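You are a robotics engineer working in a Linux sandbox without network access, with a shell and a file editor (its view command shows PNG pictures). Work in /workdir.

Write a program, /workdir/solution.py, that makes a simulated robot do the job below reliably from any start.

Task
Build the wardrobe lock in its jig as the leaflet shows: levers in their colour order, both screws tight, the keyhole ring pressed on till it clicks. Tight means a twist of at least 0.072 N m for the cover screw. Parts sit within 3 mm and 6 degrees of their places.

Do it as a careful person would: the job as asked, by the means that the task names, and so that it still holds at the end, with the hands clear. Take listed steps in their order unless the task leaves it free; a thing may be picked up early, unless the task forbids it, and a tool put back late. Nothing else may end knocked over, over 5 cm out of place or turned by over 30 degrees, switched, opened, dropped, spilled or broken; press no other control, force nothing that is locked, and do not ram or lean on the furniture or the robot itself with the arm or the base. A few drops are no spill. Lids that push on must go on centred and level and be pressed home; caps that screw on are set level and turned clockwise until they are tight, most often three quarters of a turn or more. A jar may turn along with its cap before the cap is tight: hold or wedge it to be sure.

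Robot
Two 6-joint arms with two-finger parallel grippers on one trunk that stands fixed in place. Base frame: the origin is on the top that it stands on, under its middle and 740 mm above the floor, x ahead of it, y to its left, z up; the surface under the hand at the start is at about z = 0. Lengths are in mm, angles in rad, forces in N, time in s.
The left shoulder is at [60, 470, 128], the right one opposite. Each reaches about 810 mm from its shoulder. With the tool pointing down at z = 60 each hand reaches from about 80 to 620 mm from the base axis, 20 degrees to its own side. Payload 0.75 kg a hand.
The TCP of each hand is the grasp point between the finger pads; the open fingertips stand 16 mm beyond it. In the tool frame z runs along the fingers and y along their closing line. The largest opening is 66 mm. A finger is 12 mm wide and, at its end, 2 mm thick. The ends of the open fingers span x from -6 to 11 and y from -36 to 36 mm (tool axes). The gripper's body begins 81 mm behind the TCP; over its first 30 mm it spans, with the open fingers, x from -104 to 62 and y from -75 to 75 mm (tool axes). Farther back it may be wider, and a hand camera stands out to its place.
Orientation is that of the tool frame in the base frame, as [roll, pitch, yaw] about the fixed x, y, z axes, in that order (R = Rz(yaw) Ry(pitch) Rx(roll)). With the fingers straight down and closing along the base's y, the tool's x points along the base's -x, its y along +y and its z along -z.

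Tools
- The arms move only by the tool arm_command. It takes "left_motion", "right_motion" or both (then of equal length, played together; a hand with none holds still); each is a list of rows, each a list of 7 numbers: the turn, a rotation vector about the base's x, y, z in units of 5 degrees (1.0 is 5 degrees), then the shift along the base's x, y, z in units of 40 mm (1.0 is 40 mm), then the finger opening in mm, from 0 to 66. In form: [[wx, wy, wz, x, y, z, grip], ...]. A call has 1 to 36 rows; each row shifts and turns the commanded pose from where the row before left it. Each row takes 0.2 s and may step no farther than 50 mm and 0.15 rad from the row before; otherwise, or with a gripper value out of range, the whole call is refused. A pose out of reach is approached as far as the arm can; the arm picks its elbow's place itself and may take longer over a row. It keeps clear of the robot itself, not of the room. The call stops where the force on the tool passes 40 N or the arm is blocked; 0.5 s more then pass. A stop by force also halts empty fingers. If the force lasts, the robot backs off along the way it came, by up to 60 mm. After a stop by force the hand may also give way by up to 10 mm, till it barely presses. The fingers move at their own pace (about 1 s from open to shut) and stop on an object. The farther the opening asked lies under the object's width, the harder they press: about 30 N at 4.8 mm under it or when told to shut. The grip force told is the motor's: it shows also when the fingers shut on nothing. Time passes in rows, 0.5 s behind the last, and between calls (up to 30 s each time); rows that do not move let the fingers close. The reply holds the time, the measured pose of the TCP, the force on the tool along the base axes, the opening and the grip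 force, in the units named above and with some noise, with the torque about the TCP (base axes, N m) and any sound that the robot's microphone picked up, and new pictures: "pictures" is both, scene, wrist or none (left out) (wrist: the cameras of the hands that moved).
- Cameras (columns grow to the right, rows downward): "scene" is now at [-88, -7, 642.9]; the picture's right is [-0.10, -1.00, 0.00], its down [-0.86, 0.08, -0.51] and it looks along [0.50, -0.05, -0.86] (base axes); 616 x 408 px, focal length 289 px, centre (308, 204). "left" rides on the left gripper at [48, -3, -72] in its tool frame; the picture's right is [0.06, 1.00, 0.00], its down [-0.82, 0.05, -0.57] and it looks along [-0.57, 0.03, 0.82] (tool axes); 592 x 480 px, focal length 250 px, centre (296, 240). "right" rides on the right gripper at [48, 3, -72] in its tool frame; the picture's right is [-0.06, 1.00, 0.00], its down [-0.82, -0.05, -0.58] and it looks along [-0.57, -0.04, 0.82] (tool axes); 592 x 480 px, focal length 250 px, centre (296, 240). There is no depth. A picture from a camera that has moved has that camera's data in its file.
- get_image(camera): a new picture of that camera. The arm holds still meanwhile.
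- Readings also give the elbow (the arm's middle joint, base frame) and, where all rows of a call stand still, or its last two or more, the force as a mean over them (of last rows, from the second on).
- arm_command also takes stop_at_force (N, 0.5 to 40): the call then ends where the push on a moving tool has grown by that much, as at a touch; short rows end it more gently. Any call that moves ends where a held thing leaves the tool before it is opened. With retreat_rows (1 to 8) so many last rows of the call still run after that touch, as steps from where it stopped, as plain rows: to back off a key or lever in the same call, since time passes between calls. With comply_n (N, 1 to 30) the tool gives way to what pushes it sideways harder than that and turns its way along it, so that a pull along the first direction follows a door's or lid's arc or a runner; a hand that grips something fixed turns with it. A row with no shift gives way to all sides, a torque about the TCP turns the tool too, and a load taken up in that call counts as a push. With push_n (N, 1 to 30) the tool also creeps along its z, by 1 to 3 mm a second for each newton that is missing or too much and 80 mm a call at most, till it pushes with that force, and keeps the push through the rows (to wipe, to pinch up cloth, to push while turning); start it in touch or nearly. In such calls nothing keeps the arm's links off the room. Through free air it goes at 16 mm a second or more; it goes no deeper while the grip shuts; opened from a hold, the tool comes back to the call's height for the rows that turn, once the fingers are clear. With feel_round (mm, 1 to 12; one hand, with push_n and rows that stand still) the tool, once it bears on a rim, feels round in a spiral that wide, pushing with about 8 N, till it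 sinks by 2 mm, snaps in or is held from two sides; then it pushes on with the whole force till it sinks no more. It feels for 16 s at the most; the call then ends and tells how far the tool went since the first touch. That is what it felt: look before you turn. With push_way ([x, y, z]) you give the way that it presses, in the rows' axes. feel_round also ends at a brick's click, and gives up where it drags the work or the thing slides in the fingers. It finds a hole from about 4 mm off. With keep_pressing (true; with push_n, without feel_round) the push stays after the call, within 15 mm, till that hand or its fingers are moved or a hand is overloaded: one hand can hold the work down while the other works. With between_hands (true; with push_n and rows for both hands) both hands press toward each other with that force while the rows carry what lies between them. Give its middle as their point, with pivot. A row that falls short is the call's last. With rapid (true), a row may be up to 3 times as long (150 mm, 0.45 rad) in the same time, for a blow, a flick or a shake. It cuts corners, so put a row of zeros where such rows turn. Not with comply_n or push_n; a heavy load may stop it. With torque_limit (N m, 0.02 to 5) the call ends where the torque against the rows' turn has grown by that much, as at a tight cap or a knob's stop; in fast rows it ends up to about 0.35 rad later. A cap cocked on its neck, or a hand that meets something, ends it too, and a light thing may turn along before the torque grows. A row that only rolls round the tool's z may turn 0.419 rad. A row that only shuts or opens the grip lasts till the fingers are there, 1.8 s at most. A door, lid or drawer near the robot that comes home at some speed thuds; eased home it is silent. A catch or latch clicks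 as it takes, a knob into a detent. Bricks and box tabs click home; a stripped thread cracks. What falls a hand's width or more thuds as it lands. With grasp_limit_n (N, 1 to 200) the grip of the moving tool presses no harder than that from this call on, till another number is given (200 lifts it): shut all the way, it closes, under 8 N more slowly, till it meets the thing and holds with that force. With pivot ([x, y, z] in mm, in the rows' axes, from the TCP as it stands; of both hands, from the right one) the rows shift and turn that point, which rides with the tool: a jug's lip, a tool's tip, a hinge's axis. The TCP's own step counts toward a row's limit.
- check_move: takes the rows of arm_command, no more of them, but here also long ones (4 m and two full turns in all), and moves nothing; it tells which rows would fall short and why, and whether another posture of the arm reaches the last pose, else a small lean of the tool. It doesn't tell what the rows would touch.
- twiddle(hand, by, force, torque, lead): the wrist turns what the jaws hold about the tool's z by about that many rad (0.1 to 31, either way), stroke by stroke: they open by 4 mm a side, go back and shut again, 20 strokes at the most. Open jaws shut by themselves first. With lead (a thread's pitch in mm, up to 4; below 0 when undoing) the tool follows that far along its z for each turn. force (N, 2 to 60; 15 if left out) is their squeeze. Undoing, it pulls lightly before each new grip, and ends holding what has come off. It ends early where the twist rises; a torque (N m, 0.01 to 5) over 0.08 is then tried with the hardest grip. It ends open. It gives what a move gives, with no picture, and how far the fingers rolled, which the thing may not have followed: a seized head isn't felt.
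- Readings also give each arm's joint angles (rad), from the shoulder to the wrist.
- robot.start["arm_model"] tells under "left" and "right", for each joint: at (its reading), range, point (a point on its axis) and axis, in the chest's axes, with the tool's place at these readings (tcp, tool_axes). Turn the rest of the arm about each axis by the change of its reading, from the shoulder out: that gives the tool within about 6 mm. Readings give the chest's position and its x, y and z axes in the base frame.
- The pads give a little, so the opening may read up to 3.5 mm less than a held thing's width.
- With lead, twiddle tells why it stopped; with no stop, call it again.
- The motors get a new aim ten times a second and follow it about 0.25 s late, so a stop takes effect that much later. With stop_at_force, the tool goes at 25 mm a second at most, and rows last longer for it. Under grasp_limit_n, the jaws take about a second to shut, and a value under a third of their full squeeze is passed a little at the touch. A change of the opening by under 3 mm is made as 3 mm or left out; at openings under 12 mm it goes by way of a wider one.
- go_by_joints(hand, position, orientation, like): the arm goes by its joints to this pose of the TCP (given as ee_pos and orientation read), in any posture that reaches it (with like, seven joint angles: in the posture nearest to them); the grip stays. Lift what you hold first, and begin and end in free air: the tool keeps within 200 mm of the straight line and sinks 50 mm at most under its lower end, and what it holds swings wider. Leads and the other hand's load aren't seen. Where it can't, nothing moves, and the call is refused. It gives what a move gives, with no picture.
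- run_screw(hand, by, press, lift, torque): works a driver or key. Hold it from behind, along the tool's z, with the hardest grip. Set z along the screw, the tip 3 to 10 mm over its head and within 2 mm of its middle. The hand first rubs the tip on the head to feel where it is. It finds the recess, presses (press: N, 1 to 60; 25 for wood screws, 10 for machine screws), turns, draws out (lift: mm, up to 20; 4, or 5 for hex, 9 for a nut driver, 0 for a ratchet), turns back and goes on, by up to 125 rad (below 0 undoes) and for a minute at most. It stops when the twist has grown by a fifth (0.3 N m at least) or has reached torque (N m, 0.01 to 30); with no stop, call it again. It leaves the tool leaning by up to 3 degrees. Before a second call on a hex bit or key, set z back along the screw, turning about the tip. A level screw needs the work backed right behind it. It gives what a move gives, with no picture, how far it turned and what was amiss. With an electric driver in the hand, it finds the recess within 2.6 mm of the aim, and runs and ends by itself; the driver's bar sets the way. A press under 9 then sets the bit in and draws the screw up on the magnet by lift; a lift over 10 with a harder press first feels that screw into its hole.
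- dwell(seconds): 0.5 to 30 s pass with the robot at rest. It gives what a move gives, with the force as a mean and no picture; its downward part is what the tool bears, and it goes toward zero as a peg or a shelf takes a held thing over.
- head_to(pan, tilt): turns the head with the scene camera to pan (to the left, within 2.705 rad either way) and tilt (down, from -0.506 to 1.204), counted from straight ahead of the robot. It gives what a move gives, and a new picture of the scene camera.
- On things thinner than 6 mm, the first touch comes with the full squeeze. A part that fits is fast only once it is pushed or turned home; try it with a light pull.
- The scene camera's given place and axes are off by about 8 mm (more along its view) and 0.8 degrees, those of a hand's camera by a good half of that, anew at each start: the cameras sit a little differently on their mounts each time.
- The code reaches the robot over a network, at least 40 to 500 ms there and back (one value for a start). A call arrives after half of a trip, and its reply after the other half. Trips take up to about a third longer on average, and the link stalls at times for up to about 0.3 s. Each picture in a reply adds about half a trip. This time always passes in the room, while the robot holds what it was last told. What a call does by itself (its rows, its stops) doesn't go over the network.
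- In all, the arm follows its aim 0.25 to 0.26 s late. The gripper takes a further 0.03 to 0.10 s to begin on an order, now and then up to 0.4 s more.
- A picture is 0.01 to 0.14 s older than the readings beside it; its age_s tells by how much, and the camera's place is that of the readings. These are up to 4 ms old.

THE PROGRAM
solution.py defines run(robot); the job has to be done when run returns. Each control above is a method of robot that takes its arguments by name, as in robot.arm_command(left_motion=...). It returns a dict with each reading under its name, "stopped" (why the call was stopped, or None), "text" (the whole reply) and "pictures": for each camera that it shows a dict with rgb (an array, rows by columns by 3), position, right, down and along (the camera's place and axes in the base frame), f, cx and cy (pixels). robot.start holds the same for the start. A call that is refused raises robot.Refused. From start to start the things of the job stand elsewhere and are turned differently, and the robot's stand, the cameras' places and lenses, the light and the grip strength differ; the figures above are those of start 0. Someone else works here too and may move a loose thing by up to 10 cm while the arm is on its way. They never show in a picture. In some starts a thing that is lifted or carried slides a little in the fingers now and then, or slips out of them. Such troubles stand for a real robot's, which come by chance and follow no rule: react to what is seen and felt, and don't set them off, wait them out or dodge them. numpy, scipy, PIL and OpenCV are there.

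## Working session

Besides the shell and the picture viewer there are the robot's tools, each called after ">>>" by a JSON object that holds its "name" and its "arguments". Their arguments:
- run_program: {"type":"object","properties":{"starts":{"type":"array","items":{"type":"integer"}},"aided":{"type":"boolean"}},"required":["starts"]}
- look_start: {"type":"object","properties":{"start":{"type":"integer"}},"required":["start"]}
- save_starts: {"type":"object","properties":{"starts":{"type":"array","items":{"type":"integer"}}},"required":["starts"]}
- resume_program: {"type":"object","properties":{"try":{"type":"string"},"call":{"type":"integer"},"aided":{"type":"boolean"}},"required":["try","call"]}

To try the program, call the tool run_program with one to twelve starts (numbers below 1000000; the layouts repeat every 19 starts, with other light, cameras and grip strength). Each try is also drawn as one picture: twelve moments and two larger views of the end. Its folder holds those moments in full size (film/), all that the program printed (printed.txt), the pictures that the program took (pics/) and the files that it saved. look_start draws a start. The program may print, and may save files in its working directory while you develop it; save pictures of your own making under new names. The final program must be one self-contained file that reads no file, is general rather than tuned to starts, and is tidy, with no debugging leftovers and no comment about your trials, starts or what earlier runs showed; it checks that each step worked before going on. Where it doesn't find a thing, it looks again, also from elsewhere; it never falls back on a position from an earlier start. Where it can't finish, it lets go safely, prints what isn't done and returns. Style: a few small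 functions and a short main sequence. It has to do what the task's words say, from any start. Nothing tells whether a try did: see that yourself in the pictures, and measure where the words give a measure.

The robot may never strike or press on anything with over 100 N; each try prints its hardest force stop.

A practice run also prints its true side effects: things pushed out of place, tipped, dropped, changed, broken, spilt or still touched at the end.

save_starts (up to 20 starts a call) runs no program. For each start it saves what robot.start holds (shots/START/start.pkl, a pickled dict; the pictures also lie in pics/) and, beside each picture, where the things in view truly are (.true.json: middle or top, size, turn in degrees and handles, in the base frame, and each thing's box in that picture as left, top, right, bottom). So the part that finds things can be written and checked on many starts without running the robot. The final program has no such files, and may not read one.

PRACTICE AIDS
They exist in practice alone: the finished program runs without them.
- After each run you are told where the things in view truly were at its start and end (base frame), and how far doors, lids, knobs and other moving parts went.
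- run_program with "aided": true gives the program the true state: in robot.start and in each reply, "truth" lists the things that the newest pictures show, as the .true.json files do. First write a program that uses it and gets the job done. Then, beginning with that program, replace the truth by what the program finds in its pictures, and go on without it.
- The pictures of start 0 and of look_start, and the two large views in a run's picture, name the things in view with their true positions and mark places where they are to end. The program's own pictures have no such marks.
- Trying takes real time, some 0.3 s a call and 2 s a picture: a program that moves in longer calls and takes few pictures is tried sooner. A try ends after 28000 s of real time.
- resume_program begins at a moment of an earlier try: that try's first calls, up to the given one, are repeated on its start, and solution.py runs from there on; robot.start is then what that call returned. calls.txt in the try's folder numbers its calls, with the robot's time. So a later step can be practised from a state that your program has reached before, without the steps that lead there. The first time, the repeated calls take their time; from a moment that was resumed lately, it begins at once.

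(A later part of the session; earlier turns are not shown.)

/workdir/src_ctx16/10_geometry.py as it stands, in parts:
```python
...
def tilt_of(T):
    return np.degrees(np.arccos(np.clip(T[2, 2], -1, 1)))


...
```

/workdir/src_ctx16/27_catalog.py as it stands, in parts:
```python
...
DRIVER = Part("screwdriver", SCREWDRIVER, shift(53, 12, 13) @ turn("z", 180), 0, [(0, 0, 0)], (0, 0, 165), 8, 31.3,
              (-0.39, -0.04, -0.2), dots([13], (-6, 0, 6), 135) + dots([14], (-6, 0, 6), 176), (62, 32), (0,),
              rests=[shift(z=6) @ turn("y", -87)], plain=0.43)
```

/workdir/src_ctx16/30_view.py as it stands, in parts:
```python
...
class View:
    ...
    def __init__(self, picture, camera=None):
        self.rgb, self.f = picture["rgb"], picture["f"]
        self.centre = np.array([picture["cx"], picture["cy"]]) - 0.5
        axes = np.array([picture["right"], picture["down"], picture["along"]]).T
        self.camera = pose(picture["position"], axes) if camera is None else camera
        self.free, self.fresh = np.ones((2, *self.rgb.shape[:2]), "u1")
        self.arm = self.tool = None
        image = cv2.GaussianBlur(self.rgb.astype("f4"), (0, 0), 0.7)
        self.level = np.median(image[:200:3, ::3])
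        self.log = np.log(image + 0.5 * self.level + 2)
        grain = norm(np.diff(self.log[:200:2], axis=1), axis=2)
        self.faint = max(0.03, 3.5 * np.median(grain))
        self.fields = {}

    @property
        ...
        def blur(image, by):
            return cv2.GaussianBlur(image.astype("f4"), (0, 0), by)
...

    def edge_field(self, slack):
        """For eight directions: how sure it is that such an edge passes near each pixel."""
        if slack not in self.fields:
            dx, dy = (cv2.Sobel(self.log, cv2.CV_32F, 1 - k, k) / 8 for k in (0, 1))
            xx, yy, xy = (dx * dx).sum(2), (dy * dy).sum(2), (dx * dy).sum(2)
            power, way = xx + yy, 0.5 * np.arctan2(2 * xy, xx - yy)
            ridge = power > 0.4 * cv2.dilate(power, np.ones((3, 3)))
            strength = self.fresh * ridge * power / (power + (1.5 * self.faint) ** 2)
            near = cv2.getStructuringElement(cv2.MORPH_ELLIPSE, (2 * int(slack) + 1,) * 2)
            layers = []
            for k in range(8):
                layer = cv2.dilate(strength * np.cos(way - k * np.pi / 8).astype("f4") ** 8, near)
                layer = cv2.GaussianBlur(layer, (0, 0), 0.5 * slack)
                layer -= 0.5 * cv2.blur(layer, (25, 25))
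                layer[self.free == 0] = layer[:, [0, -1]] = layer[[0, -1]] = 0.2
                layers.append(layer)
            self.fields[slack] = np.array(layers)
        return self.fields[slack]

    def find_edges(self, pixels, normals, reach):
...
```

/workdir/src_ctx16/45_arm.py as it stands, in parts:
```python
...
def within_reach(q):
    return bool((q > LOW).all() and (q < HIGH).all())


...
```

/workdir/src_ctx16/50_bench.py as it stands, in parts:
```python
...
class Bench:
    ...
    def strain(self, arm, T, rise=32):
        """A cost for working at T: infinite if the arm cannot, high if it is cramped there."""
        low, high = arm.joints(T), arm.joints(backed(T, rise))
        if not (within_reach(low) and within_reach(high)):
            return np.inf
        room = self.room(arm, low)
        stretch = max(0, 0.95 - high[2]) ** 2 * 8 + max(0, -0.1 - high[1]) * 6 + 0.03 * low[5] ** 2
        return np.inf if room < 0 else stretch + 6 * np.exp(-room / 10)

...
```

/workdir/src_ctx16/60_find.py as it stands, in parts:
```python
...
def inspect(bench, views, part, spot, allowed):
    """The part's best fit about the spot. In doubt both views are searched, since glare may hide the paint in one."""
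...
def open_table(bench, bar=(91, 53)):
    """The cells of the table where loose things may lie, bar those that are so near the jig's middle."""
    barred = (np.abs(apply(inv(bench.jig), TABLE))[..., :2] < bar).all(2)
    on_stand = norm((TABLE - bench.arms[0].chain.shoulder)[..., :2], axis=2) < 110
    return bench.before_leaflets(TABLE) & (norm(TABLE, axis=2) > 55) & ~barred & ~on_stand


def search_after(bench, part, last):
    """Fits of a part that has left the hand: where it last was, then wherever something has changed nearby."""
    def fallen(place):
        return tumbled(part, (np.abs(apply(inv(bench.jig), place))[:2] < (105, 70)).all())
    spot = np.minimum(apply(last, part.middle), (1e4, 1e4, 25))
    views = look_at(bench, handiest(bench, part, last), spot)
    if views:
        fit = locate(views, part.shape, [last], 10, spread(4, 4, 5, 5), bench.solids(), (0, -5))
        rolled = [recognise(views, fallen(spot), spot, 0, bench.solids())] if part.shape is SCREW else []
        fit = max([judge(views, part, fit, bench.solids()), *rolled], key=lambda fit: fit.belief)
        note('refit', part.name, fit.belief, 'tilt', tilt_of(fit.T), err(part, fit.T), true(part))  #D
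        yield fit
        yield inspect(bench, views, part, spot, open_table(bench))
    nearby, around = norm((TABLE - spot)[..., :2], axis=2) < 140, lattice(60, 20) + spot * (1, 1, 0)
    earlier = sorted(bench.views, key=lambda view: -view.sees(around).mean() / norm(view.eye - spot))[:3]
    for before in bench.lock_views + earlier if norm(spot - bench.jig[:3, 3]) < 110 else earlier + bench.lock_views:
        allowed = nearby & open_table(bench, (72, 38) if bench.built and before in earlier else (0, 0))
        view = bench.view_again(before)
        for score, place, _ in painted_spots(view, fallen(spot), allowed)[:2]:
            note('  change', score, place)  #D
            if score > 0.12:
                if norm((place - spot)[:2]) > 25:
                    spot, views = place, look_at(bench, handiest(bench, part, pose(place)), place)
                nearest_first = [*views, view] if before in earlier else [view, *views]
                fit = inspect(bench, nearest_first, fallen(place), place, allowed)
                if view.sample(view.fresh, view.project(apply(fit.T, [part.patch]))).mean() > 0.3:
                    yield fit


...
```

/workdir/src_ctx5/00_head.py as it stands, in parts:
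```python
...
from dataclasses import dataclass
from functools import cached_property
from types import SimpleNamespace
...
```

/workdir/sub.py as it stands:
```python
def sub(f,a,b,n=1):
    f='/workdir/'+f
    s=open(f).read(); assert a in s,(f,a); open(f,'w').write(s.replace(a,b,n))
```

```bash
cd /workdir && cat src/27_catalog.py src/32_search.py src/55_calibrate.py; cat dev.py | head -80
```

```text
@dataclass(eq=False)
class Part:
    """What the program knows of a part. Points are in the part's own frame."""
    name: str
    shape: Shape
    seat: np.ndarray  # its pose in the lock
    entry: float  # how far above its seat it first meets the lock
    keys: list  # the points that have to be lined up
    grip: tuple  # the point between the pads
    depth: float  # how far the fingertips reach past that point
    width: float
    paint: tuple  # its tint against that of wood
    patch: list  # points that show the paint
    size: tuple  # the length and breadth of the painted patch
    levels: tuple  # heights at which it may rest
    rests: tuple = (np.eye(4),)  # the ways it may lie
    leans: tuple = ()  # further tilts that it may have
    holds: tuple = ()  # other places to grip it, from grip, that serve to move it out of a corner
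    thickness: float = 0  # its width when it is gripped by its faces
    round: bool = False
    play: float = 0.5  # how well it has to be lined up
    leeway: float = 1.6  # how far from its seat it may seem to sit
    plain: float = 0.58  # the least belief in a fit that shows the part plainly
    fallen: bool = False

    @property
    def middle(self):
        return np.mean(self.patch, 0)

    @property
    def opening(self):
        """How wide the fingers open to take it."""
        return min(OPEN, self.width + APPROACH)


STEEL, BRASS = (-0.35, -0.07, 0.25), (0.33, 0.35, 0.3)
LEVERS = [("red", 16, (0.35, -0.75, -0.17)), ("white", 13, (-0.34, -0.08, 0.55)),
          ("blue", 18, (-0.87, -0.19, -0.05)), ("purple", 14, (-0.54, -0.76, -0.05)),
          ("green", 17, (-0.39, 0.58, -0.15)), ("black", 15, (-0.34, -0.13, -0.4))]
PROPPED = [turn("x", a) @ turn("y", b) for a in (-7, 0, 7) for b in (-7, 0, 7)]


def dots(xs, ys, z):
    return [(x, y, z) for x in xs for y in ys]


LEVER_HEEL = dots((-16, -11, -6), (-5, 0, 5), 2)


def list_parts():
    """The parts in the leaflet's order."""
    rolled = [turn("x", a) for a in (-45, -33, -20, 0, 20, 33, 45)]
    parts = [
        Part("case", CASE, np.eye(4), 9.7, dots((-25, 25), [0], 0), (0, 0, 15), 6, 58,
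             STEEL, dots(range(-30, 31, 15), (-9, 0, 14), FLOOR), (104, 58), (0, 10), leans=PROPPED,
             holds=dots((-25, 25), [0], 0), thickness=RIM, play=0.8),
        Part("bolt", BOLT, shift(-11, 10, FLOOR), 26, [(-41, 0, 0), (15, 0, 0)], (-50, 0, 11), 4, 19.6,
             STEEL, dots((-15, 10, 22, 32), (-2, 6), 3) + dots((-48, -36), (-5, 5), 17), (110, 20), (0, 12, 22),
             leans=PROPPED, holds=[(16, 0, 0), (36, 0, -8), (75, 0, -8)], thickness=17),
        Part("key barrel", BARREL, shift(*KEY, FLOOR), 14.5, [(0, 0, 0)], (0, 0, 22), 4.5, 12,
             BRASS, loop(arc(0, 0, 4.2), 28), (12, 12), (0, 10), thickness=28, round=True, plain=0.52),
        Part("guide sleeve", SLEEVE, shift(*GUIDE, FLOOR), 14.5, [(0, 0, 0)], (0, 0, 13.5), 3.5, 10.7,
             (-0.26, -0.07, -0.5), loop(arc(0, 0, 4), 17), (11, 11), (0, 10), thickness=17, round=True)]
    for i, (colour, belly, paint) in enumerate(LEVERS):
        z = FLOOR + 3 + LEAF * i
        painted = dots([-51], (-6, 0, 6), 2) + dots((-44, -36, -28), (-8, 8.3), 2)
        parts.append(Part(colour + " lever", lever_shape(belly), shift(*PIVOT, z), 29 - z, [(0, 0, 0)],
                          (-5, 0, 1.2), 3, 19, paint, painted, (34, 24), (0, 12, 22),
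                          leans=rolled, holds=[(-44, 0, 0), (6, 0, 0)], thickness=LEAF))
    parts.append(Part("cover", COVER, shift(z=RIM), 10, [(*KEY, 0), (*PIVOT, 0)], (0, 0, 1), 4, 58,
                      STEEL, dots((-40, -20, 0, 20, 42), (-5, 3, 20), 2), (104, 58), (0, 12, 22),
                      leans=PROPPED, holds=dots((-25, 25, -44, 44), [0], 0), thickness=2))
    for side, boss in zip(("first", "second"), BOSSES):
        parts.append(Part(side + " screw", SCREW, shift(*boss, RIM - 2.7), 4.7, [(0, 0, 0)], (0, 0, 11.5), 2.5, 8.6,
                          (-0.27, -0.03, 0.1), [(0, 0, z) for z in (3, 5, 7, 10, 11, 12)], (14, 7), (0, 10),
                          rests=[shift(z=1.9) @ turn("y", 75)], thickness=14, round=True, leeway=2.6, plain=0.5))
    parts.append(Part("keyhole ring", RING, shift(*KEY, RIM + 2), 8, [(0, 0, 0)], (0, 0, 4.5), 3, 22,
                      BRASS, loop(arc(0, 0, 8), 8), (22, 22), (0, 10), thickness=8, round=True, leeway=2.3, plain=0.52))
    return parts


def resting(part, R):
    """The pose of the part turned by R with its lowest point on the table."""
    return shift(z=-apply(R, part.shape.points)[:, 2].min()) @ R


def tumbled(part, on_jig):
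    """The part as it may lie after a fall."""
    if part is DRIVER:
        turns = [turn("y", a) for a in (-95, -87, -80)]
    elif part.round:
        turns = [turn("y", a) for a in {RING: (0, 30, 90, 180), SCREW: (0, 40, 64, 77, 180), SLEEVE: (0, 30, 60, 90),
                                        BARREL: (0, 30, 60, 90, 120)}[part.shape]]
    else:
        turns = [turn("x", a) for a in (0, -22, 22, 180, 160, 200)] + [turn("y", a) for a in (-15, 15)]
        turns += [turn("x", a) for a in (-90, -55, 55, 90) if part.width < 30]
    return replace(part, rests=[resting(part, R) for R in turns], levels=(2, 13, 24, 35) if on_jig else (0, 13),
                   leans=PROPPED, fallen=True)


def kinds(part, T):
    """The part with its usual grip and, if it lies on its side, with a grip from face to face at its upper edge.

    A screw that stands on its head is gripped by its shank.
    """
    if part.shape is SCREW and tilt_of(T) > 150:
        return [replace(part, width=3, grip=(0, 0, 2.5))]
    if not part.thickness or abs(T[2, 1]) < 0.74:
        return [part]
    holds = dots((-3, 3), [0], 0) if part.round else part.holds[:1]
    return [part, replace(part, width=part.thickness, round=False, holds=holds,
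                          grip=(part.grip[0], np.sign(T[2, 1]) * (part.width / 2 - 4), part.thickness / 2))]


DRIVER = Part("screwdriver", SCREWDRIVER, shift(53, 12, 13) @ turn("z", 180), 0, [(0, 0, 0)], (0, 0, 165), 8, 31.3,
              (-0.39, -0.04, -0.2), dots([13], (-6, 0, 6), 135) + dots([14], (-6, 0, 6), 176), (62, 32), (0,),
              rests=[shift(z=6) @ turn("y", -87)], plain=0.43)


def search_edges(view, shape, guesses, offsets, others=(), slack=1.5, keep=3):
    """The poses, among the guesses shifted by the offsets, whose edges match the picture best."""
    field, found = view.edge_field(slack), []
    moves = (offsets @ view.camera[:3, :3]).astype("f4")

    def match(p, layer, moves):
        x, y, z = p.T.astype("f4")[:, None] + moves.T[..., None]
        u, v = ((w / z * view.f + float(c) + 0.5).astype("i4").clip(0, n - 1)
                for w, c, n in zip((x, y), view.centre, field.shape[::-1]))
        return field.take((layer * field.shape[1] + v) * field.shape[2] + u).mean(1)

    for T in guesses:
        points, tangents = visible_edges(view, shape, T, others, cropped=False)
        thin = slice(None, None, len(points) // 120 + 1)
        seen = inv(view.camera) @ T
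        p, t = apply(seen, points[thin]), tangents[thin] @ seen[:3, :3].T
        if len(p) < 6 or p[:, 2].min() < 20:
            continue
        way = t[:, :2] - p[:, :2] / p[:, 2:] * t[:, 2:]
        layer = np.round(np.arctan2(way[:, 0], -way[:, 1]) * 8 / np.pi).astype("i4") % 8
        thin = slice(None, None, len(p) // 35 + 1)
        likely = match(p[thin], layer[thin], moves).argsort()[-100:]
        score, near = match(p, layer, moves[likely]), offsets[likely]
        for _ in range(keep):
            best = score.argmax()
            found.append((score[best], pose(near[best]) @ T))
            score[norm(near - near[best], axis=1) < 2 * slack * p[0, 2] / view.f + 1] = -1
    return [T for _, T in sorted(found, key=lambda hit: -hit[0])[:keep]]


def lattice(span, step, heights=(0,)):
    """Offsets within a level disc, at each of the heights."""
    line = np.arange(-(span // step), span // step + 0.5) * step
    grid = np.stack(np.meshgrid(line, line, heights), -1).reshape(-1, 3)
    return grid[norm(grid[:, :2], axis=1) <= span + step / 2]


def locate(views, shape, guesses, span, sigma, others=(), heights=(0,), keep=3):
    """Search round the guesses in the first view, then fit the best matches to all. Returns the best fit."""
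    view = views[0]
    per_pixel = max(20, apply(inv(view.camera), guesses[0][:3, 3])[2]) / view.f
    step = max(1.5 * per_pixel, span / 25)
    slack = min(4, max(1.5, round(step / per_pixel)))
    matches = search_edges(view, shape, guesses, lattice(span, step, heights), others, slack, keep)
    reaches = (slack + len(views), slack + len(views) - 1, 2, 1.5, 1, 1, 0.7, 0.7)
    fits = [fit_edges(views, shape, T, sigma, others, reaches, pose(apply(T, shape.points.mean(0)))) for T in matches]
    return max(fits, key=lambda fit: fit.merit, default=Fit(guesses[0]))


# ---------------------------------------------------------------- getting to know the bench

def read_scene(bench):
    """Find the jig's middle and the leaflets' feet in a picture from the head."""
    for pan, tilt in ((0, 1.0), (0.3, 0.9), (-0.3, 1.1)):
        view = View(bench.robot.head_to(pan=pan, tilt=tilt)["pictures"]["scene"])
        grid = np.stack(np.meshgrid(np.arange(0, 720, 3), np.arange(-480, 480, 3), [0], indexing="ij"), -1)[:, :, 0]
        warmth = view.sample(view.tint, view.project(grid))[..., 0]
        near = (grid[..., 0] < 450) & (np.abs(grid[..., 1]) < 300)
        warmth -= np.percentile(warmth[near], 60)
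        blue = cv2.blur(-warmth.clip(-1, 0), (53, 31)) * near
        if blue.max() > 0.4:
            middle = grid[blue > 0.95 * blue.max()].mean(0)
            pale = (warmth < -0.22) & (grid[..., 0] > middle[0] + 110)
            pale = cv2.morphologyEx(pale.astype("u1"), cv2.MORPH_CLOSE, np.ones((3, 3)))
            pale = cv2.morphologyEx(pale, cv2.MORPH_OPEN, np.ones((9, 51)))
            feet = grid[pale.argmax(0), np.arange(grid.shape[1]), :2][pale.any(0)]
            bench.leaflets = np.vstack([bench.leaflets, feet[::4]])
            return shift(*middle[:2], JIG_TOP)
    raise Unfinished("the jig was not found")


def adjust(bench, sightings, guess):
    """Fit the jig's pose and each arm's joint offsets and camera mount to the sightings of the jig."""
    about = pose(TIP)
    per_arm = np.r_[0.015, 0.012, 0.012, [0.04] * 3, spread(0.3, 0.3, 0.2, 0.2)]
    sigma = np.r_[spread(30, 0.3, 0.05, 8), per_arm, per_arm]

    def assume(x):
        x = x * sigma
        bench.jig = guess @ from_twist(x[:6])
        for arm, own in zip(bench.arms, x[6:].reshape(2, 12)):
            arm.offsets, arm.mount = own[:6], about @ from_twist(own[6:]) @ inv(about) @ arm.mount_by_fingers

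    def misfit(x):
        assume(x)
        return np.concatenate([weight @ to_twist(inv(bench.jig) @ arm.tool_at(q) @ arm.mount @ seen)
                               for arm, q, seen, weight in sightings] + [x])

    assume(least_squares(misfit, np.zeros(len(sigma)), loss="soft_l1", f_scale=2, ftol=1e-3).x)


def sight_jig(bench, view, first):
    """The jig's fit in the view. An arm's first sighting is sought widely."""
    turned = [bench.jig @ turn("z", a) for a in (-2, 0, 2)]
    fit = locate([view], JIG, turned, 16, spread(8, 8, 3, 3), heights=(-6, 0, 6))
    if first:
        turned = [bench.jig @ turn("z", a) for a in range(0, 360, 5)]
        fit = locate([view], JIG, turned, 60, spread(12, 12, 5, 5), keep=6)
    for _ in range(3 if first else int(fit.score < 0.7)):
        leaning = [fit.T @ turn("x", a) @ turn("y", b) for a in (-4, 0, 4) for b in (-4, 0, 4)]
        fit = max(fit, locate([view], JIG, leaning, 16, spread(8, 8, 3, 3), heights=(-8, 0, 8)), key=lambda f: f.score)
    return fit


def calibrate(bench):
    """Look at the jig from several sides with each hand. This places the jig and corrects the arms."""
    rough = bench.jig = read_scene(bench)
    sightings, guess = [], None
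    for arm in bench.arms:
        arm.mount_by_fingers = arm.mount
    for arm in bench.arms:
        nominal, mounts, taken, good = arm.mount, [], [], 0
        choices = [c for d in (185, 230) for c in bench.viewpoints(arm, bench.jig[:3, 3], d) if c[0] < 2.5]
        while good < 6:
            if len(taken) == 12 or not choices:
                raise Unfinished(f"the {arm.hand} hand's camera could not make out the jig")

            def novelty(choice):
                q = arm.joints(choice[1])
                return min([norm((q - other) * (3, 2, 2, 2.5, 2.5, 1)) for other in taken], default=0) - 0.4 * choice[0]
            bench.go(arm, max(choices, key=novelty)[1])
            taken.append(arm.read)
            arm.look()
            mounts.append(find_mount(arm.picture, nominal, arm.width))
            arm.mount = arm.mount_by_fingers = max(mounts, key=lambda mount: mount[1])[0]
            view = arm.view()
            fit = sight_jig(bench, view, first=good == 0)
            if fit.score > 0.58 and fit.count > 100:
                covariance = inv(fit.information + 1e-3 * np.eye(6)) + np.diag(spread(0.15, 0.15, 0.05, 0.05) ** 2)
                sightings.append((arm, arm.read, inv(view.camera) @ fit.T, np.linalg.cholesky(inv(covariance)).T))
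                guess = shift(*fit.T[:2, 3], JIG_TOP) @ turn("z", yaw_of(fit.T)) if guess is None else guess
                adjust(bench, sightings, guess)
                good += 1
    bench.leaflets += (bench.jig - rough)[:2, 3].clip(-20, 20)


def survey(bench, distance=300):
    """Take pictures until the whole table in front of the robot has been seen."""
    spots = np.stack(np.meshgrid(np.arange(-40, 560, 20), np.arange(-500, 370, 20), [0]), -1).reshape(-1, 3)
    off_robot = (norm(spots, axis=1) > 70) & (norm(spots - bench.arms[0].chain.shoulder, axis=1) > 190)
    spots = spots[bench.before_leaflets(spots) & off_robot]
    bench.views = []
    for arm in bench.arms:
        bench.clear(but=arm)
        arm.grip(OPEN)
        own = spots[spots[:, 1] * arm.chain.sense < 15]
        probe, choices = arm.view(), []
        for target in own[bench.dice.choice(len(own), 14)]:
            for _, T in sorted(bench.viewpoints(arm, target, distance), key=lambda choice: choice[0])[:12]:
                probe.camera = T @ arm.mount
                seen = probe.sees(own) & (norm(own - probe.eye, axis=1) < 1.3 * min(distance, probe.eye[2]))
                choices.append((seen, T))
        unseen = np.ones(len(own), bool)
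        for _ in range(8):
            seen, T = max(choices, key=lambda choice: (choice[0] & unseen).sum())
            if (seen & unseen).sum() < 3:
                break
            bench.views.append(bench.view_from(arm, T))
            unseen &= ~seen
    return bench.views
import glob,pickle,sys,json,time
for _f in sorted(glob.glob('/workdir/src/*.py')):
    exec(compile(open(_f).read(),_f,'exec'))
from ds import *
np.set_printoptions(precision=2,suppress=True,linewidth=160)
def overlay(view,items,s=3,box=None,others=(),label=None,margin=15):
    im=view.rgb; allp=[]
    for shape,T in items:
        P,t=visible_edges(view,shape,T,others)
        if len(P): allp.append(view.project(apply(T,P)))
    allp=np.vstack(allp) if allp else np.array([[0,0],[591,479.]])
    if box is None:
        x0,y0=np.maximum(allp.min(0)-margin,0).astype(int); x1,y1=np.minimum(allp.max(0)+margin,im.shape[1::-1]).astype(int)
    else: x0,y0,x1,y1=box
    if s>20: s=s/max(x1-x0,y1-y0)
    c=crop(im,x0,y0,x1,y1,s,label,0,0.7)
    for u,v in allp:
        cv2.circle(c,(int((u-x0+.5)*s*16-8),int((v-y0+.5)*s*16-8)),12,(255,0,0),-1,cv2.LINE_AA,4)
    return c
def bundle(make,params,free,obs,iters=8,reaches=(3,2,1.5,1,1,.8,.7,.7),psig=1.0):
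    """obs: list of [view,T]; refines params and poses"""
    p0=dict(params)
    for it in range(iters):
        reach=reaches[min(it,len(reaches)-1)]
        sh=make(params); eps=1e-4
        shs=[make({**params,k:params[k]+eps}) for k in free]
        n=len(free); H=np.eye(n)/psig**2; g=np.array([p0[k]-params[k] for k in free])/psig**2
        back=[];sc=[]
        for o in obs:
            view,T=o[:2]
            f=fit_edges([view],sh,T,spread(10,10,5,5),reaches=(reach,reach)); T=o[1]=f.T; sc.append(f.score)
            eye=apply(inv(T),view.eye); P,t=sh.edges(eye)
            keep=view.sees(apply(T,P))&(norm(np.cross(t,unit(P-eye)),axis=1)>.25)&~sh.hides(P,eye)
            off,st,J=edge_terms(view,P[keep],t[keep],T,reach)
            K=[]
            for s2 in shs:
                P2,_=s2.edges(eye)
                K.append(((P2-P)[keep]/eps*J[:,:3]).sum(1) if len(P2)==len(P) else np.zeros(keep.sum()))
            K=np.array(K).T; w=st/(1+(off/(.6*reach))**2)**2
            A=J.T*w@J+np.diag(1/spread(10,10,5,5)**2); B=J.T*w@K
            H+=K.T*w@K-B.T@np.linalg.solve(A,B); g+=K.T@(w*off)-B.T@np.linalg.solve(A,J.T@(w*off))
            back.append((A,B,J.T@(w*off)))
        d=np.linalg.solve(H,g)
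        for k,x in zip(free,d): params[k]+=x
        for o,(A,B,b) in zip(obs,back): o[1]=o[1]@from_twist(np.linalg.solve(A,b-B@d))
    print('scores',np.array(sc)); sd=np.sqrt(np.diag(inv(H)))
    print(', '.join(f'{k}={params[k]:.2f}({s:.2f})' for k,s in zip(free,sd)))
    return params
def rough_mask(view):
    g=cv2.GaussianBlur(view.rgb.astype('f4').max(2),(0,0),1)
    m=np.zeros(g.shape,'u1')
    cv2.fillPoly(m,[np.array([[0,215],[215,175],[222,215],[140,480],[0,480]]),np.array([[592,225],[365,180],[358,220],[440,480],[592,480]])],1)
    view.free=1-m
    return view
def multi(v,sh,T,r=8,n=1,sig=spread(8,6,3,4),reaches=(10,7,5,4,3,2,1.5,1.5),yaws=(0,)):
    best=None
    for dx in np.linspace(-r,r,2*n+1):
      for dy in np.linspace(-r,r,2*n+1):
       for a in yaws:
        f=fit_edges([v],sh,shift(dx,dy,0)@T@turn('z',a),sig,reaches=reaches)
        if best is None or f.score>best.score: best=f
    return best
def V(r): return rough_mask(View(r['pictures'][r['h']]))
def toolT(r,h): return pose(r[h+'_ee_pos'],Rotation.from_euler('xyz',r[h+'_orientation']).as_matrix())
def nominal(r,h): return inv(toolT(r,h))@View(r['pictures'][h]).camera
def HV(r,mount,h=None,tool=None):
    h=h or r['h']; tool=toolT(r,h) if tool is None else tool
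    v=View(r['pictures'][h],tool@mount); mask_fingers(v,tool,r[h+'_width']); return v
JIGS={0:(300,-80),1:(200,20),2:(250,-80),3:(250,-30),4:(200,20),5:(250,-30),6:(250,-30),7:(250,-30),8:(250,-130),9:(250,-30),10:(300,20),11:(300,20),12:(300,-80),13:(200,20),14:(200,20),15:(250,20),16:(300,-80),17:(250,-130),18:(250,20)}
RUNS=sorted(glob.glob('/workdir/runs/01[23]_start*'))
def look_view(l):
    rgb=cv2.imdecode(l['jpg'],1)
    v=View(dict(rgb=rgb,f=l['f'],cx=296,cy=240,right=[1,0,0],down=[0,1,0],along=[0,0,1],position=[0,0,0]),l['camera'])
    mask_fingers(v,l['tool'],l['width']); v.tool=l['tool']; v.h=l['h']; return v
def LD(run): return pickle.load(open(run+'/log.pkl','rb'))
def note(*a): pass
def err(*a): pass
def true(*a): return ""
def bench_of(run,mark='end'):
    L=LD('/workdir/runs/'+run); S=L['end'] if mark=='end' else L['marks'][mark]; P={p.name:p for p in list_parts()}
```

```bash
cd /workdir && grep -vE "settle|miss|hover|  change|inspect .* True 0\.[0-4]" runs/078_start71/notes.txt | sed -n '/^45[2-9]\//,/^72[5-9]\//p' | sed -E 's/ +/ /g; s/\[ /[/g' | cut -c1-190 | head -130
```

```text
452/99 inspect blue lever False 0.77 tilt 0.60 [4.1 -1.2 0.2] 
453/99 plan left 12.51 -0.00 [-49. 2.7 -1.8] 19
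458/100 down [18.5 4.5 4.6]
458/100 blocked [-0.1 2. -4.6]
463/102 refit blue lever 0.81 tilt 0.77 [3.6 -1.4 0.3] [([270, 316, 13], -66, 0)]
464/102 plan left 14.28 16.00 [-49.8 2.7 -1.7] 19
469/103 down [18.4 5.6 5.5]
469/103 blocked [1.1 1. -5.4]
474/105 refit blue lever 0.76 tilt 0.88 [3.8 -1.4 0.4] [([270, 316, 13], -66, 0)]
475/105 plan left 14.43 -0.00 [-49. 2.7 -1.8] 19
481/106 down [18.2 5.2 5.1]
481/106 blocked [0.8 -1.6 -5.1]
491/106 down [22.9 12.3 9.3 7.4 4.9 3.2 3.2 3.1]
492/106 !! arm_command stopped in row 4 (left hand): the force on the tool changed by as much as was asked; the commanded pose now lies on the row's line, as far along as the tool got []
492/106 dragged [-0. -45. 0.] [-0.6 -0.5 0.1]
497/108 refit blue lever 0.0 tilt 1.65 [-1. -41.8 -0.2] [([271, 315, 13], -68, 0)]
497/108 inspect blue lever False 0.80 tilt 0.36 [3.4 -1.3 0.1] 
498/108 plan left 15.38 -0.00 [-49. 2.7 -1.8] 19
502/109 down [18.6 4.3]
502/109 blocked [0.1 0.7 -4.3]
507/111 refit blue lever 0.80 tilt 1.32 [3.9 -1.7 -0.2] [([271, 315, 13], -67, 0)]
508/111 plan left 15.66 -8.00 [-49.4 0. -1.8] 19
513/112 !! arm_command stopped in row 5 (left hand): the force on the tool passed its limit at 47 N (the readings are from after the stop); the commanded pose is now the measured one []
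513/112 blocked [-1.7 -0.4 -7.4]
518/114 refit blue lever 0.82 tilt 0.67 [4. -1.4 0.8] [([271, 315, 13], -67, 0)]
519/114 plan left 14.58 24.00 [-50.2 0. -1.5] 19
525/115 down [18.5 3.8 3.8 3.7]
527/115 grip 3.77 20.60 [0.8 2. -3.8]
528/115 relay 6.02 [-48.9 149.1 -2.4] 0.00
529/115 !! arm_command stopped in row 5 (left hand): the held thing left the tool; the commanded pose is now the measured one []
536/117 refit blue lever 0.0 tilt 1.03 [-27.3 -84. 65.6] [([272, 342, 13], -62, 180)]
536/117 inspect blue lever False 0.00 tilt 0.00 [-40.7 -62.7 13.4] 
539/118 again 21 16577
543/120 inspect blue lever True 0.81 tilt 178.35 [4.1 -2.2 1.8] [([272, 342, 13], -62, 180)]
544/120 plan left 17.26 -168.00 [-49.6 0. 4.1] 19
549/121 down [17.9 2.1 0.6]
551/121 grip 0.86 20.60 [1.3 1.2 -0.6]
552/121 relay 32.10 [-49.1 148.9 2.4] 180.00
557/121 down [23.4 4.1 3.1 3.1 3. ]
566/123 refit blue lever 0.81 tilt 174.06 [1.2 2.9 3.2] [([-36, 128, 1], 133, 180)]
567/123 plan left 21.39 138.00 [-7. 0. 3.4] 19
574/124 down [18. 4.4 4.4 4.4]
576/124 grip 5.09 10.60 [-4.2 -1.8 -2.9]
583/126 refit blue lever 0.85 tilt 179.44 [1.6 2.4 2.7] [([-39, 125, 1], 139, 180)]
584/126 plan left 21.48 -150.00 [-6.5 0. 3.8] 19
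592/127 down [18.7 2.2 2.1 2.1 2. ]
594/127 grip 2.16 10.80 [2.4 -0.4 -1.1]
602/129 refit blue lever 0.46 tilt 178.76 [-2. 6.4 2.8] [([-29, 114, 1], 137, 180)]
602/129 inspect blue lever False 0.61 tilt 0.82 [6.4 8.5 0.3] 
603/129 plan left 3.64 -0.00 [-5. 0. -1.8] 19
609/130 down [18. 2.5 2.4 2.4]
611/130 grip 2.51 18.60 [0.1 -0.7 -2.5]
615/131 held 0.45 208 [-0. -0.2 0. 0.1 0. 0.5] [([217, 11, 54], -93, 179)]
617/132 held 0.47 208 [-0. 0. 0. 0.1 0.3 0.3] [([217, 11, 51], -93, 179)]
626/132 down [21.5 12.9 10.8 7.7 5.6 3.7 2.6 1.6 1.1 -0.5]
626/132 lower 5.27 -0.54 [1.3]
631/133 seated 0.54 off 1.81 askew 1.88 False [([217, 11, 32], -89, 166)]
633/134 seated 0.38 off 2.06 askew 2.56 False [([217, 11, 32], -89, 166)]
638/136 refit blue lever 0.48 tilt 10.89 [-8.1 -0.8 -0.6] [([217, 11, 32], -89, 166)]
638/136 inspect blue lever False 0.06 tilt 2.40 [28.2 -22.1 -30.5] 
642/137 again 97 11114
642/137 inspect blue lever True 0.70 tilt 164.39 [-1.1 -1.1 1.9] [([217, 11, 32], -89, 166)]
643/137 plan left 9.25 132.00 [-46.8 -0. 3.2] 19
648/138 down [18.6 1.7 -0.5]
650/138 grip -1.04 20.60 [0.6 -1.5 0.6]
651/138 relay 24.78 [-14.9 119.9 8.2] 80.00
653/138 !! arm_command stopped in row 5 (left hand): the held thing left the tool; the commanded pose is now the measured one []
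661/140 refit blue lever 0.03 tilt 79.93 [16.6 0.1 21.7] [([-28, 114, 18], -179, 161)]
661/140 inspect blue lever False 0.55 tilt 19.59 [1.4 8.8 -0.9] 
664/141 again 19 22023
664/141 inspect blue lever True 0.68 tilt 169.26 [1.4 2.6 1.9] [([-28, 114, 18], -179, 161)]
665/141 plan left 9.92 132.00 [-46.8 -0. 3.2] 19
675/142 down [17.5 3.3 2.8 2.2 1.8 1.2 0.7]
677/142 grip 1.20 24.60 [-2.6 5.1 2.3]
684/144 refit blue lever 0.66 tilt 168.43 [1.2 3.2 3.3] [([-29, 112, 20], 178, 164)]
685/144 plan left 10.50 132.00 [-7.2 0. 3.2] 19
692/145 down [18.5 3.5 3.5 3. 2.8]
694/145 grip 3.46 11.40 [-3.4 -2.9 -0.4]
702/147 refit blue lever 0.72 tilt 163.35 [0.9 2.2 1.9] [([-29, 112, 20], 179, 164)]
703/147 plan left 11.15 132.00 [-46.8 -0. 3.2] 19
709/148 down [18.5 2. 0.5]
711/148 grip 0.55 20.60 [-0.9 -0.3 -0.1]
712/148 relay 24.79 [-14.9 119.9 8.2] 80.00
714/148 !! arm_command stopped in row 4 (left hand): the held thing left the tool; the commanded pose is now the measured one []
722/150 refit blue lever 0.0 tilt 79.53 [16.3 37.5 85.3] [([-34, 78, 1], -173, 180)]
722/150 inspect blue lever False 0.58 tilt 1.08 [-0.3 10.4 1.1] 
723/150 plan right 7.83 16.00 [-5.8 0. -1.7] 19
725/150 !! arm_command None ["right hand out of reach, approached as far as the arm can: row 34 (row 34: the arm would meet the robot's body; short by 18.0 mm and 0.035 rad)"]
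```

```bash
cd /workdir && grep -vE "settle|miss|hover|  change|inspect .* True 0\.[0-4]" runs/078_start70/notes.txt | sed -n '/^56[0-9]\//,/^82[0-9]\//p' | sed -E 's/ +/ /g; s/\[ /[/g' | cut -c1-190 | head -90; cat src/85_fasten.py
```

```text
561/125 inspect first screw False 0.64 tilt 75.07 [12.1 0.1 0.1] 
562/125 plan left 10.62 8.00 [-0.3 -2.2 7. ] 14
564/125 !! arm_command None ["left hand out of reach, approached as far as the arm can: row 25 (row 25: the arm would meet the robot's body; short by 4.0 mm and 0.0 rad)"]
567/126 !! arm_command None ["left hand out of reach, approached as far as the arm can: row 5 (row 5: the arm would meet the robot's body; short by 3.0 mm and 0.0 rad)"]
567/126 blocked [1.8 -2.6 -10.9]
572/128 refit first screw 0.76 tilt 86.12 [13.9 -2.9 2.6] [([71, 6, 4], 57, 75)]
573/128 plan right 9.89 39.43 [-1. -2. 7.] 14
581/129 down [18.3 1.9 -0. ]
583/129 grip -0.14 5.50 [0.6 -0.4 -0.1]
590/131 refit first screw 0.71 tilt 77.62 [12.9 -3.8 0.8] [([72, 12, 4], 10, 75)]
591/131 plan right 11.15 47.43 [-0.7 -2.1 7. ] 14
600/132 down [17.6 2.6 1.4 1.3 1.2 1.1]
602/132 grip 1.11 13.30 [0.2 -0.3 -1.3]
603/132 !! arm_command stopped in row 3 (right hand): the held thing left the tool; the commanded pose is now the measured one []
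611/134 refit first screw 0.67 tilt 76.34 [12.6 0.3 0.2] [([74, 15, 4], 10, 75)]
612/134 plan left 10.26 8.00 [-0.3 -2.2 7. ] 14
614/134 !! arm_command None ["left hand out of reach, approached as far as the arm can: row 25 (row 25: the arm would meet the robot's body; short by 4.0 mm and 0.0 rad)"]
622/135 down [18.9 3.1 3.1 3.2]
624/135 grip 3.79 13.30 [-0.5 -2.5 -3.4]
625/135 !! arm_command stopped in row 3 (left hand): the held thing left the tool; the commanded pose is now the measured one []
633/137 refit first screw 0.73 tilt 82.41 [13.2 0.3 0.1] [([73, 15, 4], 10, 75)]
634/137 plan left 10.06 16.00 [-0.7 -2.1 7. ] 14
644/138 down [17.7 3.3 2.5 2.5 2.5]
646/138 grip 2.57 12.90 [0.3 0.3 -2.6]
647/138 !! arm_command stopped in row 3 (left hand): the held thing left the tool; the commanded pose is now the measured one []
654/140 refit first screw 0.78 tilt 77.93 [12.1 -3.8 1.1] [([75, 19, 4], 11, 75)]
656/140 plan right 9.55 8.00 [-0.3 -2.2 7. ] 14
663/141 down [18. 2.3 0.3]
665/141 grip 2.89 8.60 [0. -2.6 -2.4]
673/143 refit first screw 0.76 tilt 73.83 [12.9 -3.3 1.7] [([73, 18, 4], 14, 75)]
677/143 plan right 9.09 63.43 [0. -2.2 7. ] 14
687/144 down [17.8 3.1 0.1]
689/144 grip 2.62 7.00 [0.8 1.5 -2.3]
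697/146 refit first screw 0.66 tilt 78.37 [13.4 0.2 -0.1] [([74, 20, 4], 13, 75)]
698/146 plan right 11.24 47.43 [-0.7 -2.1 7. ] 14
706/147 down [18.7 2.4 2.4 2.4 2.3]
708/147 grip 3.11 12.90 [-1.2 1.2 -2.7]
709/147 relay 1.33 [100. -127.7 1.4] 75.00
710/147 !! arm_command stopped in row 1 (right hand): the held thing left the tool; the commanded pose is now the measured one []
718/149 refit first screw 0.62 tilt 69.57 [13.2 0.9 -2.1] [([83, 23, 4], -94, 76)]
719/149 plan right 2.86 45.00 [-0. -1.8 9.7] 8.60
729/150 down [17.9 1.8 1.2 1.2 1.2 1.2]
731/150 grip 1.15 7.80 [-0.3 -0.6 -1.1]
734/151 held 0.60 28 [0. -0.2 0.1 -0. -0. -0. ] [([267, 72, 4], 6, 75), ([185, -21, 58], -21, 6)]
736/152 held 0.59 29 [-0. -0. 0.1 0. -0. 0. ] [([267, 72, 4], 6, 75), ([184, -22, 52], -21, 6)]
745/152 touch -2.40 1.71
746/152 part way [-1.9 -3.9] 1.77
754/152 scraped [2.3 -4.5 0. ]
755/152 part way [-2.3 1.4] 1.93
762/152 scraped [-1. 3.1 0.1]
763/152 part way [-1.3 -2.1] 1.72
768/152 scraped [1.7 -3.2 -0. ]
769/152 part way [-1.1 2. ] 1.88
776/152 scraped [-1.3 3.7 -0.4]
777/152 part way [0.2 -2. ] 2.44
782/152 scraped [2.1 -3.7 -0.2]
783/152 part way [0.6 2.3] 2.76
791/152 scraped [-0.8 3.1 -0.5]
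792/152 part way [1.5 -1.8] 3.32
797/152 scraped [2.2 -2.9 0.1]
798/152 part way [2.1 1.9] 3.21
799/152 relay 2.67 [105.5 -114.5 1.5] 75.00
804/152 down [24.7 4.8 2.5 -0.1]
814/153 down [15. 0.6]
816/153 square 0.12 57.30 [0.9 -0.5 -0.1 0.1 -0.1 -0.1]
821/154 seated 0.87 off 0.68 askew 0.72 False [([203, 20, 34], -89, 0)]


# ---------------------------------------------------------------- turning and pressing

TRAVEL = 5.0  # of a screw, from where its thread takes until it is down
WOUND = -2.75  # the last joint's angle, counted clockwise, at which a stroke begins
FIRM = 0.18  # N m at the wrist: what the screws need, the wrist's own friction and a margin


def over(arm, tip, point, roll):
    """The tool's pose with the tip on the point, the wrist as straight above it as it gets, the last joint at roll."""
    wrist = shift(z=-arm.chain.hand)
    reach = apply(inv(wrist), tip)
    across = np.cross(unit((point - arm.chain.shoulder) * (1, 1, 0)), (0, 0, 1))
    for lean in range(9):
        T = pose(point) @ turn(across, lean) @ DOWN @ shift(z=-norm(reach)) @ inv(wrist)
        if within_reach(arm.above(T, 12)):
            break
    T = arm.tool_at(np.r_[arm.joints(T)[:5], roll * arm.chain.sense])
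    return T @ wrist @ from_twist(np.r_[0, 0, 0, np.cross(unit(reach), (0, 0, 1))]) @ inv(wrist)


def hover(bench, tip, place, opening, roll):
    """Bring the handier arm's open fingers over a place in the lock. Returns the arm and its tool's pose there."""
    point = apply(bench.jig, place)
    arm = min(bench.arms,
              key=lambda arm: bench.strain(arm, over(arm, tip, point, roll)) + norm(arm.chain.shoulder - point) / 100)
    arm.opening = opening
    bench.go(arm, raised(over(arm, tip, point, roll), 30))
    return arm, over(arm, tip, apply(sight_lock(bench, arm.look())[1], place), roll)


def square(bench, cover):
    """Line the cover up with the case by closing the fingers across both, at the end that its pins leave loose.

    False if it is not in place then.
    """
    across = [shift(-33, 0, RIM) @ turn("z", yaw) @ turn("y", pitch) @ DOWN @ pose((0, 0, 3) - TIP)
              for pitch in (0, -10, 10, -20, 20) for yaw in (0, 180)]
    arm, grasp = min(product(bench.arms, across),
                     key=lambda way: bench.strain(way[0], bench.jig @ way[1]) + 9 * way[1][2, 0] ** 2)
    arm.opening = OPEN
    bench.go(arm, raised(bench.jig @ grasp, 30))
    T = bench.solids(sight_lock(bench, arm.look())[0])[1][1] @ grasp
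    arm.settle(raised(T, 14))
    arm.lower(T, 3)
    arm.rest_on_friction()
    arm.grip(0)
    note(' square', float((arm.tool - T)[2, 3]), arm.width, tw(inv(T) @ arm.tool))  #D
    let_go(arm, OPEN)
    return seated(bench, arm, cover)


def run_down(bench, screw):
    """Turn the screw down with the fingers until it bears on the cover. False if it is not in its hole then."""
    pinch, pinched = np.array([0.5, 0, 16]), 0
    arm, T = hover(bench, pinch, (*screw.seat[:2, 3], RIM + 3), 18, WOUND)
    for _ in range(2):
        arm.restate()
        arm.settle(raised(T, 14), [pinch], tolerance=0.8)
        arm.lower(T, 2)
        arm.rest_on_friction()
        for opening, end in [(0, -WOUND), (18, WOUND)] * 4:
            arm.grip(opening)
            pinched += holding(arm, screw)
            if not pinched:
                let_go(arm, 18)
                del bench.built[screw]
                return False
            arm.roll(end - arm.aim[5] * arm.chain.sense, rapid=True)
            if not opening: note('  spun', arm.width, apply(arm.tool, pinch) - apply(T, pinch), np.degrees(arm.read[5]), arm.twist)  #D
        arm.lift(20)
    bench.built[screw] = shift(z=-TRAVEL) @ screw.seat
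    return pinched > 6 or seated(bench, arm, screw, bench.built[screw])


def aim_driver(bench, arm, screw, scatter):
    """Bring the driver's tip just over the screw. Returns the tool's pose on the screw.

    The tip creeps outward as it bears, so it is aimed a little toward the shoulder, and at random by scatter.
    """
    inward = unit(apply(inv(bench.jig @ screw.seat), arm.chain.shoulder)[:2])
    place = apply(screw.seat, (*bench.dice.normal(0.7 * inward, scatter), 12 - TRAVEL))
    T = over(arm, arm.held[:3, 3], apply(bench.jig, place), WOUND)
    arm.restate()
    for height, tolerance in ((18, 2), (10, 0.6), (10, 0.6)):
        arm.settle(arm.tool_at(arm.above(T, height)), [arm.held[:3, 3]], tolerance)
        sight_driver(arm)
        head = apply(sight_lock(bench, arm.view(), [(SCREWDRIVER, arm.tool @ arm.held)])[1], place)
        T = over(arm, arm.held[:3, 3], head, WOUND)
        landing = arm.tool_at(arm.above(arm.tool, (T - arm.tool)[2, 3])) @ arm.held
        note(' tip', landing[:3, 3] - head)  #D
        if tolerance < 1 and norm(landing[:3, 3] - head) < 1.1:
            break
    return T


def stroke(arm, tip, T):
    """Bear on the screw with the driver's tip and turn step by step. True once the screw is tight."""
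    arm.lower(T)
    start = apply(arm.tool, tip)
    for _ in range(13):
        before = arm.twist
        arm.roll(0.2, tip)
        note('  rolled', apply(arm.tool, tip) - apply(T, tip), arm.twist)  #D
        if (before + arm.twist) / 2 > FIRM:
            return True
        if norm((apply(arm.tool, tip) - start)[:2]) > 6:
            break
    return False


def draw_out(arm, tip):
    """Take all load off the driver's tip, so that it does not stick in the screw, and lift it."""
    arm.send(arm.rows(arm.read))
    arm.roll(-0.06, tip)
    for height in (5, 25):
        arm.send(arm.rows(arm.read))
        arm.lift(height)


def drive(bench, arm, loose):
    """Tighten the loose screws with the held driver, striking each off the list once it is tight."""
    for attempt in range(10):
        if not (loose and stand_driver(bench, arm)):
            return
        T = aim_driver(bench, arm, loose[0], 0.13 * (attempt + 1))
        loose[:] = loose[1:] + loose[:1] * (not stroke(arm, arm.held[:3, 3], T))
        draw_out(arm, arm.held[:3, 3])
        arm.look(); note(' stroke', len(loose), screws())  #D


def tighten(bench, cover):
    """Tighten the cover's screws with the driver and see the driver back in its place.

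    False if the lock is not in its jig then.
    """
    loose, last = [part for part in bench.built if part.shape is SCREW], None
    for _ in range(6):
        try:
            arm = fetch(bench, DRIVER, last)
            drive(bench, arm, loose)
            home = return_driver(bench, arm)
            last = find(bench, DRIVER, home)
            if not seated(bench, arm, cover):
                return False
            if not loose and norm(apply(last - home, (0, 0, 100))) < 16 and last[:3, 2] @ home[:3, 2] > 0.95:
                return True
        except Slipped as slip:
            arm, last = slip.args
            let_go(arm, OPEN)
    raise Unfinished(f"the {loose[0].name} is not tight" if loose else "the screwdriver is not back in its place")


def press_home(bench, ring):
    """Press on the ring's top with the fingertips until it clicks. False if it is not in place then."""
    for force in (20, 30, 30, 30):
        arm, T = hover(bench, TIP, apply(ring.seat, (0, 0, 8)), 13.5, 0)
        arm.settle(raised(T, 14), tolerance=0.7)
        arm.lower(raised(T, 1))
        arm.send(arm.rest(20), push_n=force, push_way=[0, 0, -1])
        note('  pressed', force, tw(inv(T) @ arm.tool), arm.reply[arm.hand + '_contact_force'], arm.width)  #D
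        arm.aim = arm.read
        arm.lift(45)
        if not seated(bench, arm, ring):
            return False
        if any(arm.clicked for arm in bench.arms):
            return True
    raise Unfinished("the keyhole ring did not click")
```

```bash
cd /workdir && cat src/00_head.py && tail -12 dev.py && cat > /tmp/e.py <<'EOF'
from sub import sub
sub('src/30_view.py', '''        self.fields = {}
''', '')
sub('src/30_view.py', '''    def edge_field(self, slack):
        """For eight directions: how sure it is that such an edge passes near each pixel."""
        if slack not in self.fields:
            dx, dy = (cv2.Sobel(self.log, cv2.CV_32F, 1 - k, k) / 8 for k in (0, 1))
            xx, yy, xy = (dx * dx).sum(2), (dy * dy).sum(2), (dx * dy).sum(2)
            power, way = xx + yy, 0.5 * np.arctan2(2 * xy, xx - yy)
            ridge = power > 0.4 * cv2.dilate(power, np.ones((3, 3)))
            strength = self.fresh * ridge * power / (power + (1.5 * self.faint) ** 2)
            near = cv2.getStructuringElement(cv2.MORPH_ELLIPSE, (2 * int(slack) + 1,) * 2)
            layers = []
            for k in range(8):
                layer = cv2.dilate(strength * np.cos(way - k * np.pi / 8).astype("f4") ** 8, near)
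                layer = cv2.GaussianBlur(layer, (0, 0), 0.5 * slack)
                layer -= 0.5 * cv2.blur(layer, (25, 25))
                layer[self.free == 0] = layer[:, [0, -1]] = layer[[0, -1]] = 0.2
                layers.append(layer)
            self.fields[slack] = np.array(layers)
        return self.fields[slack]
''', '''    @lru_cache(maxsize=5)
    def edge_field(self, slack):
        """For eight directions: how sure it is that such an edge passes near each pixel."""
        dx, dy = (cv2.Sobel(self.log, cv2.CV_32F, 1 - k, k) / 8 for k in (0, 1))
        xx, yy, xy = (dx * dx).sum(2), (dy * dy).sum(2), (dx * dy).sum(2)
        power, way = xx + yy, 0.5 * np.arctan2(2 * xy, xx - yy)
        ridge = power > 0.4 * cv2.dilate(power, np.ones((3, 3)))
        strength = self.fresh * ridge * power / (power + (1.5 * self.faint) ** 2)
        near = cv2.getStructuringElement(cv2.MORPH_ELLIPSE, (2 * int(slack) + 1,) * 2)
        layers = []
        for k in range(8):
            layer = cv2.dilate(strength * np.cos(way - k * np.pi / 8).astype("f4") ** 8, near)
            layer = cv2.GaussianBlur(layer, (0, 0), 0.5 * slack)
            layer -= 0.5 * cv2.blur(layer, (25, 25))
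            layer[self.free == 0] = layer[:, [0, -1]] = layer[[0, -1]] = 0.2
            layers.append(layer)
        return np.array(layers, "f4")
''')
sub('src/00_head.py', 'import cached_property', 'import cached_property, lru_cache')
sub('src/50_bench.py', '''        if not (within_reach(low) and within_reach(high)):
            return np.inf
''', '''        behind_mast = T[0, 3] < 30 and T[1, 3] * arm.chain.sense > 0
        if behind_mast or not (within_reach(low) and within_reach(high)):
            return np.inf
''')
sub('src/60_find.py', '''        yield inspect(bench, views, part, spot, open_table(bench))
''', '''        overturned = [fallen(spot)] * (tilt_of(last) > 60 and not part.round and part is not DRIVER)
        fits = [inspect(bench, views, kind, spot, open_table(bench)) for kind in [part, *overturned]]
        yield max(fits, key=lambda fit: fit.belief)
''')
EOF
python /tmp/e.py 2>&1 || PYTHONPATH=. python /tmp/e.py; grep -n "fields" src/*.py
```

```text
"""Builds the six-lever wardrobe lock in its jig.

Every part is found by fitting its edges to the hand cameras' pictures. The jig is the
world's reference: seeing it calibrates each arm, and every part is steered onto its
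seat by measuring the held part and the jig in the same picture.
Lengths are in mm. Poses are 4x4 matrices.
"""
from contextlib import suppress
from copy import copy
from dataclasses import dataclass, replace
from functools import cache, cached_property
from itertools import product
from types import SimpleNamespace

import cv2
import numpy as np
from scipy.interpolate import PchipInterpolator
from scipy.optimize import least_squares
from scipy.spatial.transform import Rotation

inv = np.linalg.inv
norm = np.linalg.norm
rad = np.radians
def bench_of(run,mark='end'):
    L=LD('/workdir/runs/'+run); S=L['end'] if mark=='end' else L['marks'][mark]; P={p.name:p for p in list_parts()}
    b=Bench(SimpleNamespace(start=L['start'])); b.jig,b.leaflets=S['jig'],S['leaflets']
    for a,x in zip(b.arms,S['arms']): a.offsets,a.mount,a.aim,a.opening=x
    b.built={P[n]:T for n,T in S['built'].items()}
    return b,L,P
def show(run,idx,cols=4,s=.8,box=None):
    L=LD('/workdir/runs/'+run); ims=[]
    for i in idx:
        im=cv2.imdecode(L['looks'][i]['jpg'],1); x0,y0,x1,y1=box or (0,0,592,480)
        ims.append(crop(im,x0,y0,x1,y1,s,i,0))
    return ims
Traceback (most recent call last):
  File "/tmp/e.py", line 40, in <module>
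    sub('src/00_head.py', 'import cached_property', 'import cached_property, lru_cache')
    ~~~^^^^^^^^^^^^^^^^^^^^^^^^^^^^^^^^^^^^^^^^^^^^^^^^^^^^^^^^^^^^^^^^^^^^^^^^^^^^^^^^^
  File "/workdir/sub.py", line 3, in sub
    s=open(f).read(); assert a in s,(f,a); open(f,'w').write(s.replace(a,b,n))
                             ^^^^^^
AssertionError: ('/workdir/src/00_head.py', 'import cached_property')Traceback (most recent call last):
  File "/tmp/e.py", line 2, in <module>
    sub('src/30_view.py', '''        self.fields = {}
    ~~~^^^^^^^^^^^^^^^^^^^^^^^^^^^^^^^^^^^^^^^^^^^^^^
    ''', '')
    ^^^^^^^^
  File "/workdir/sub.py", line 3, in sub
    s=open(f).read(); assert a in s,(f,a); open(f,'w').write(s.replace(a,b,n))
                             ^^^^^^
AssertionError: ('/workdir/src/30_view.py', '        self.fields = {}\n')
```

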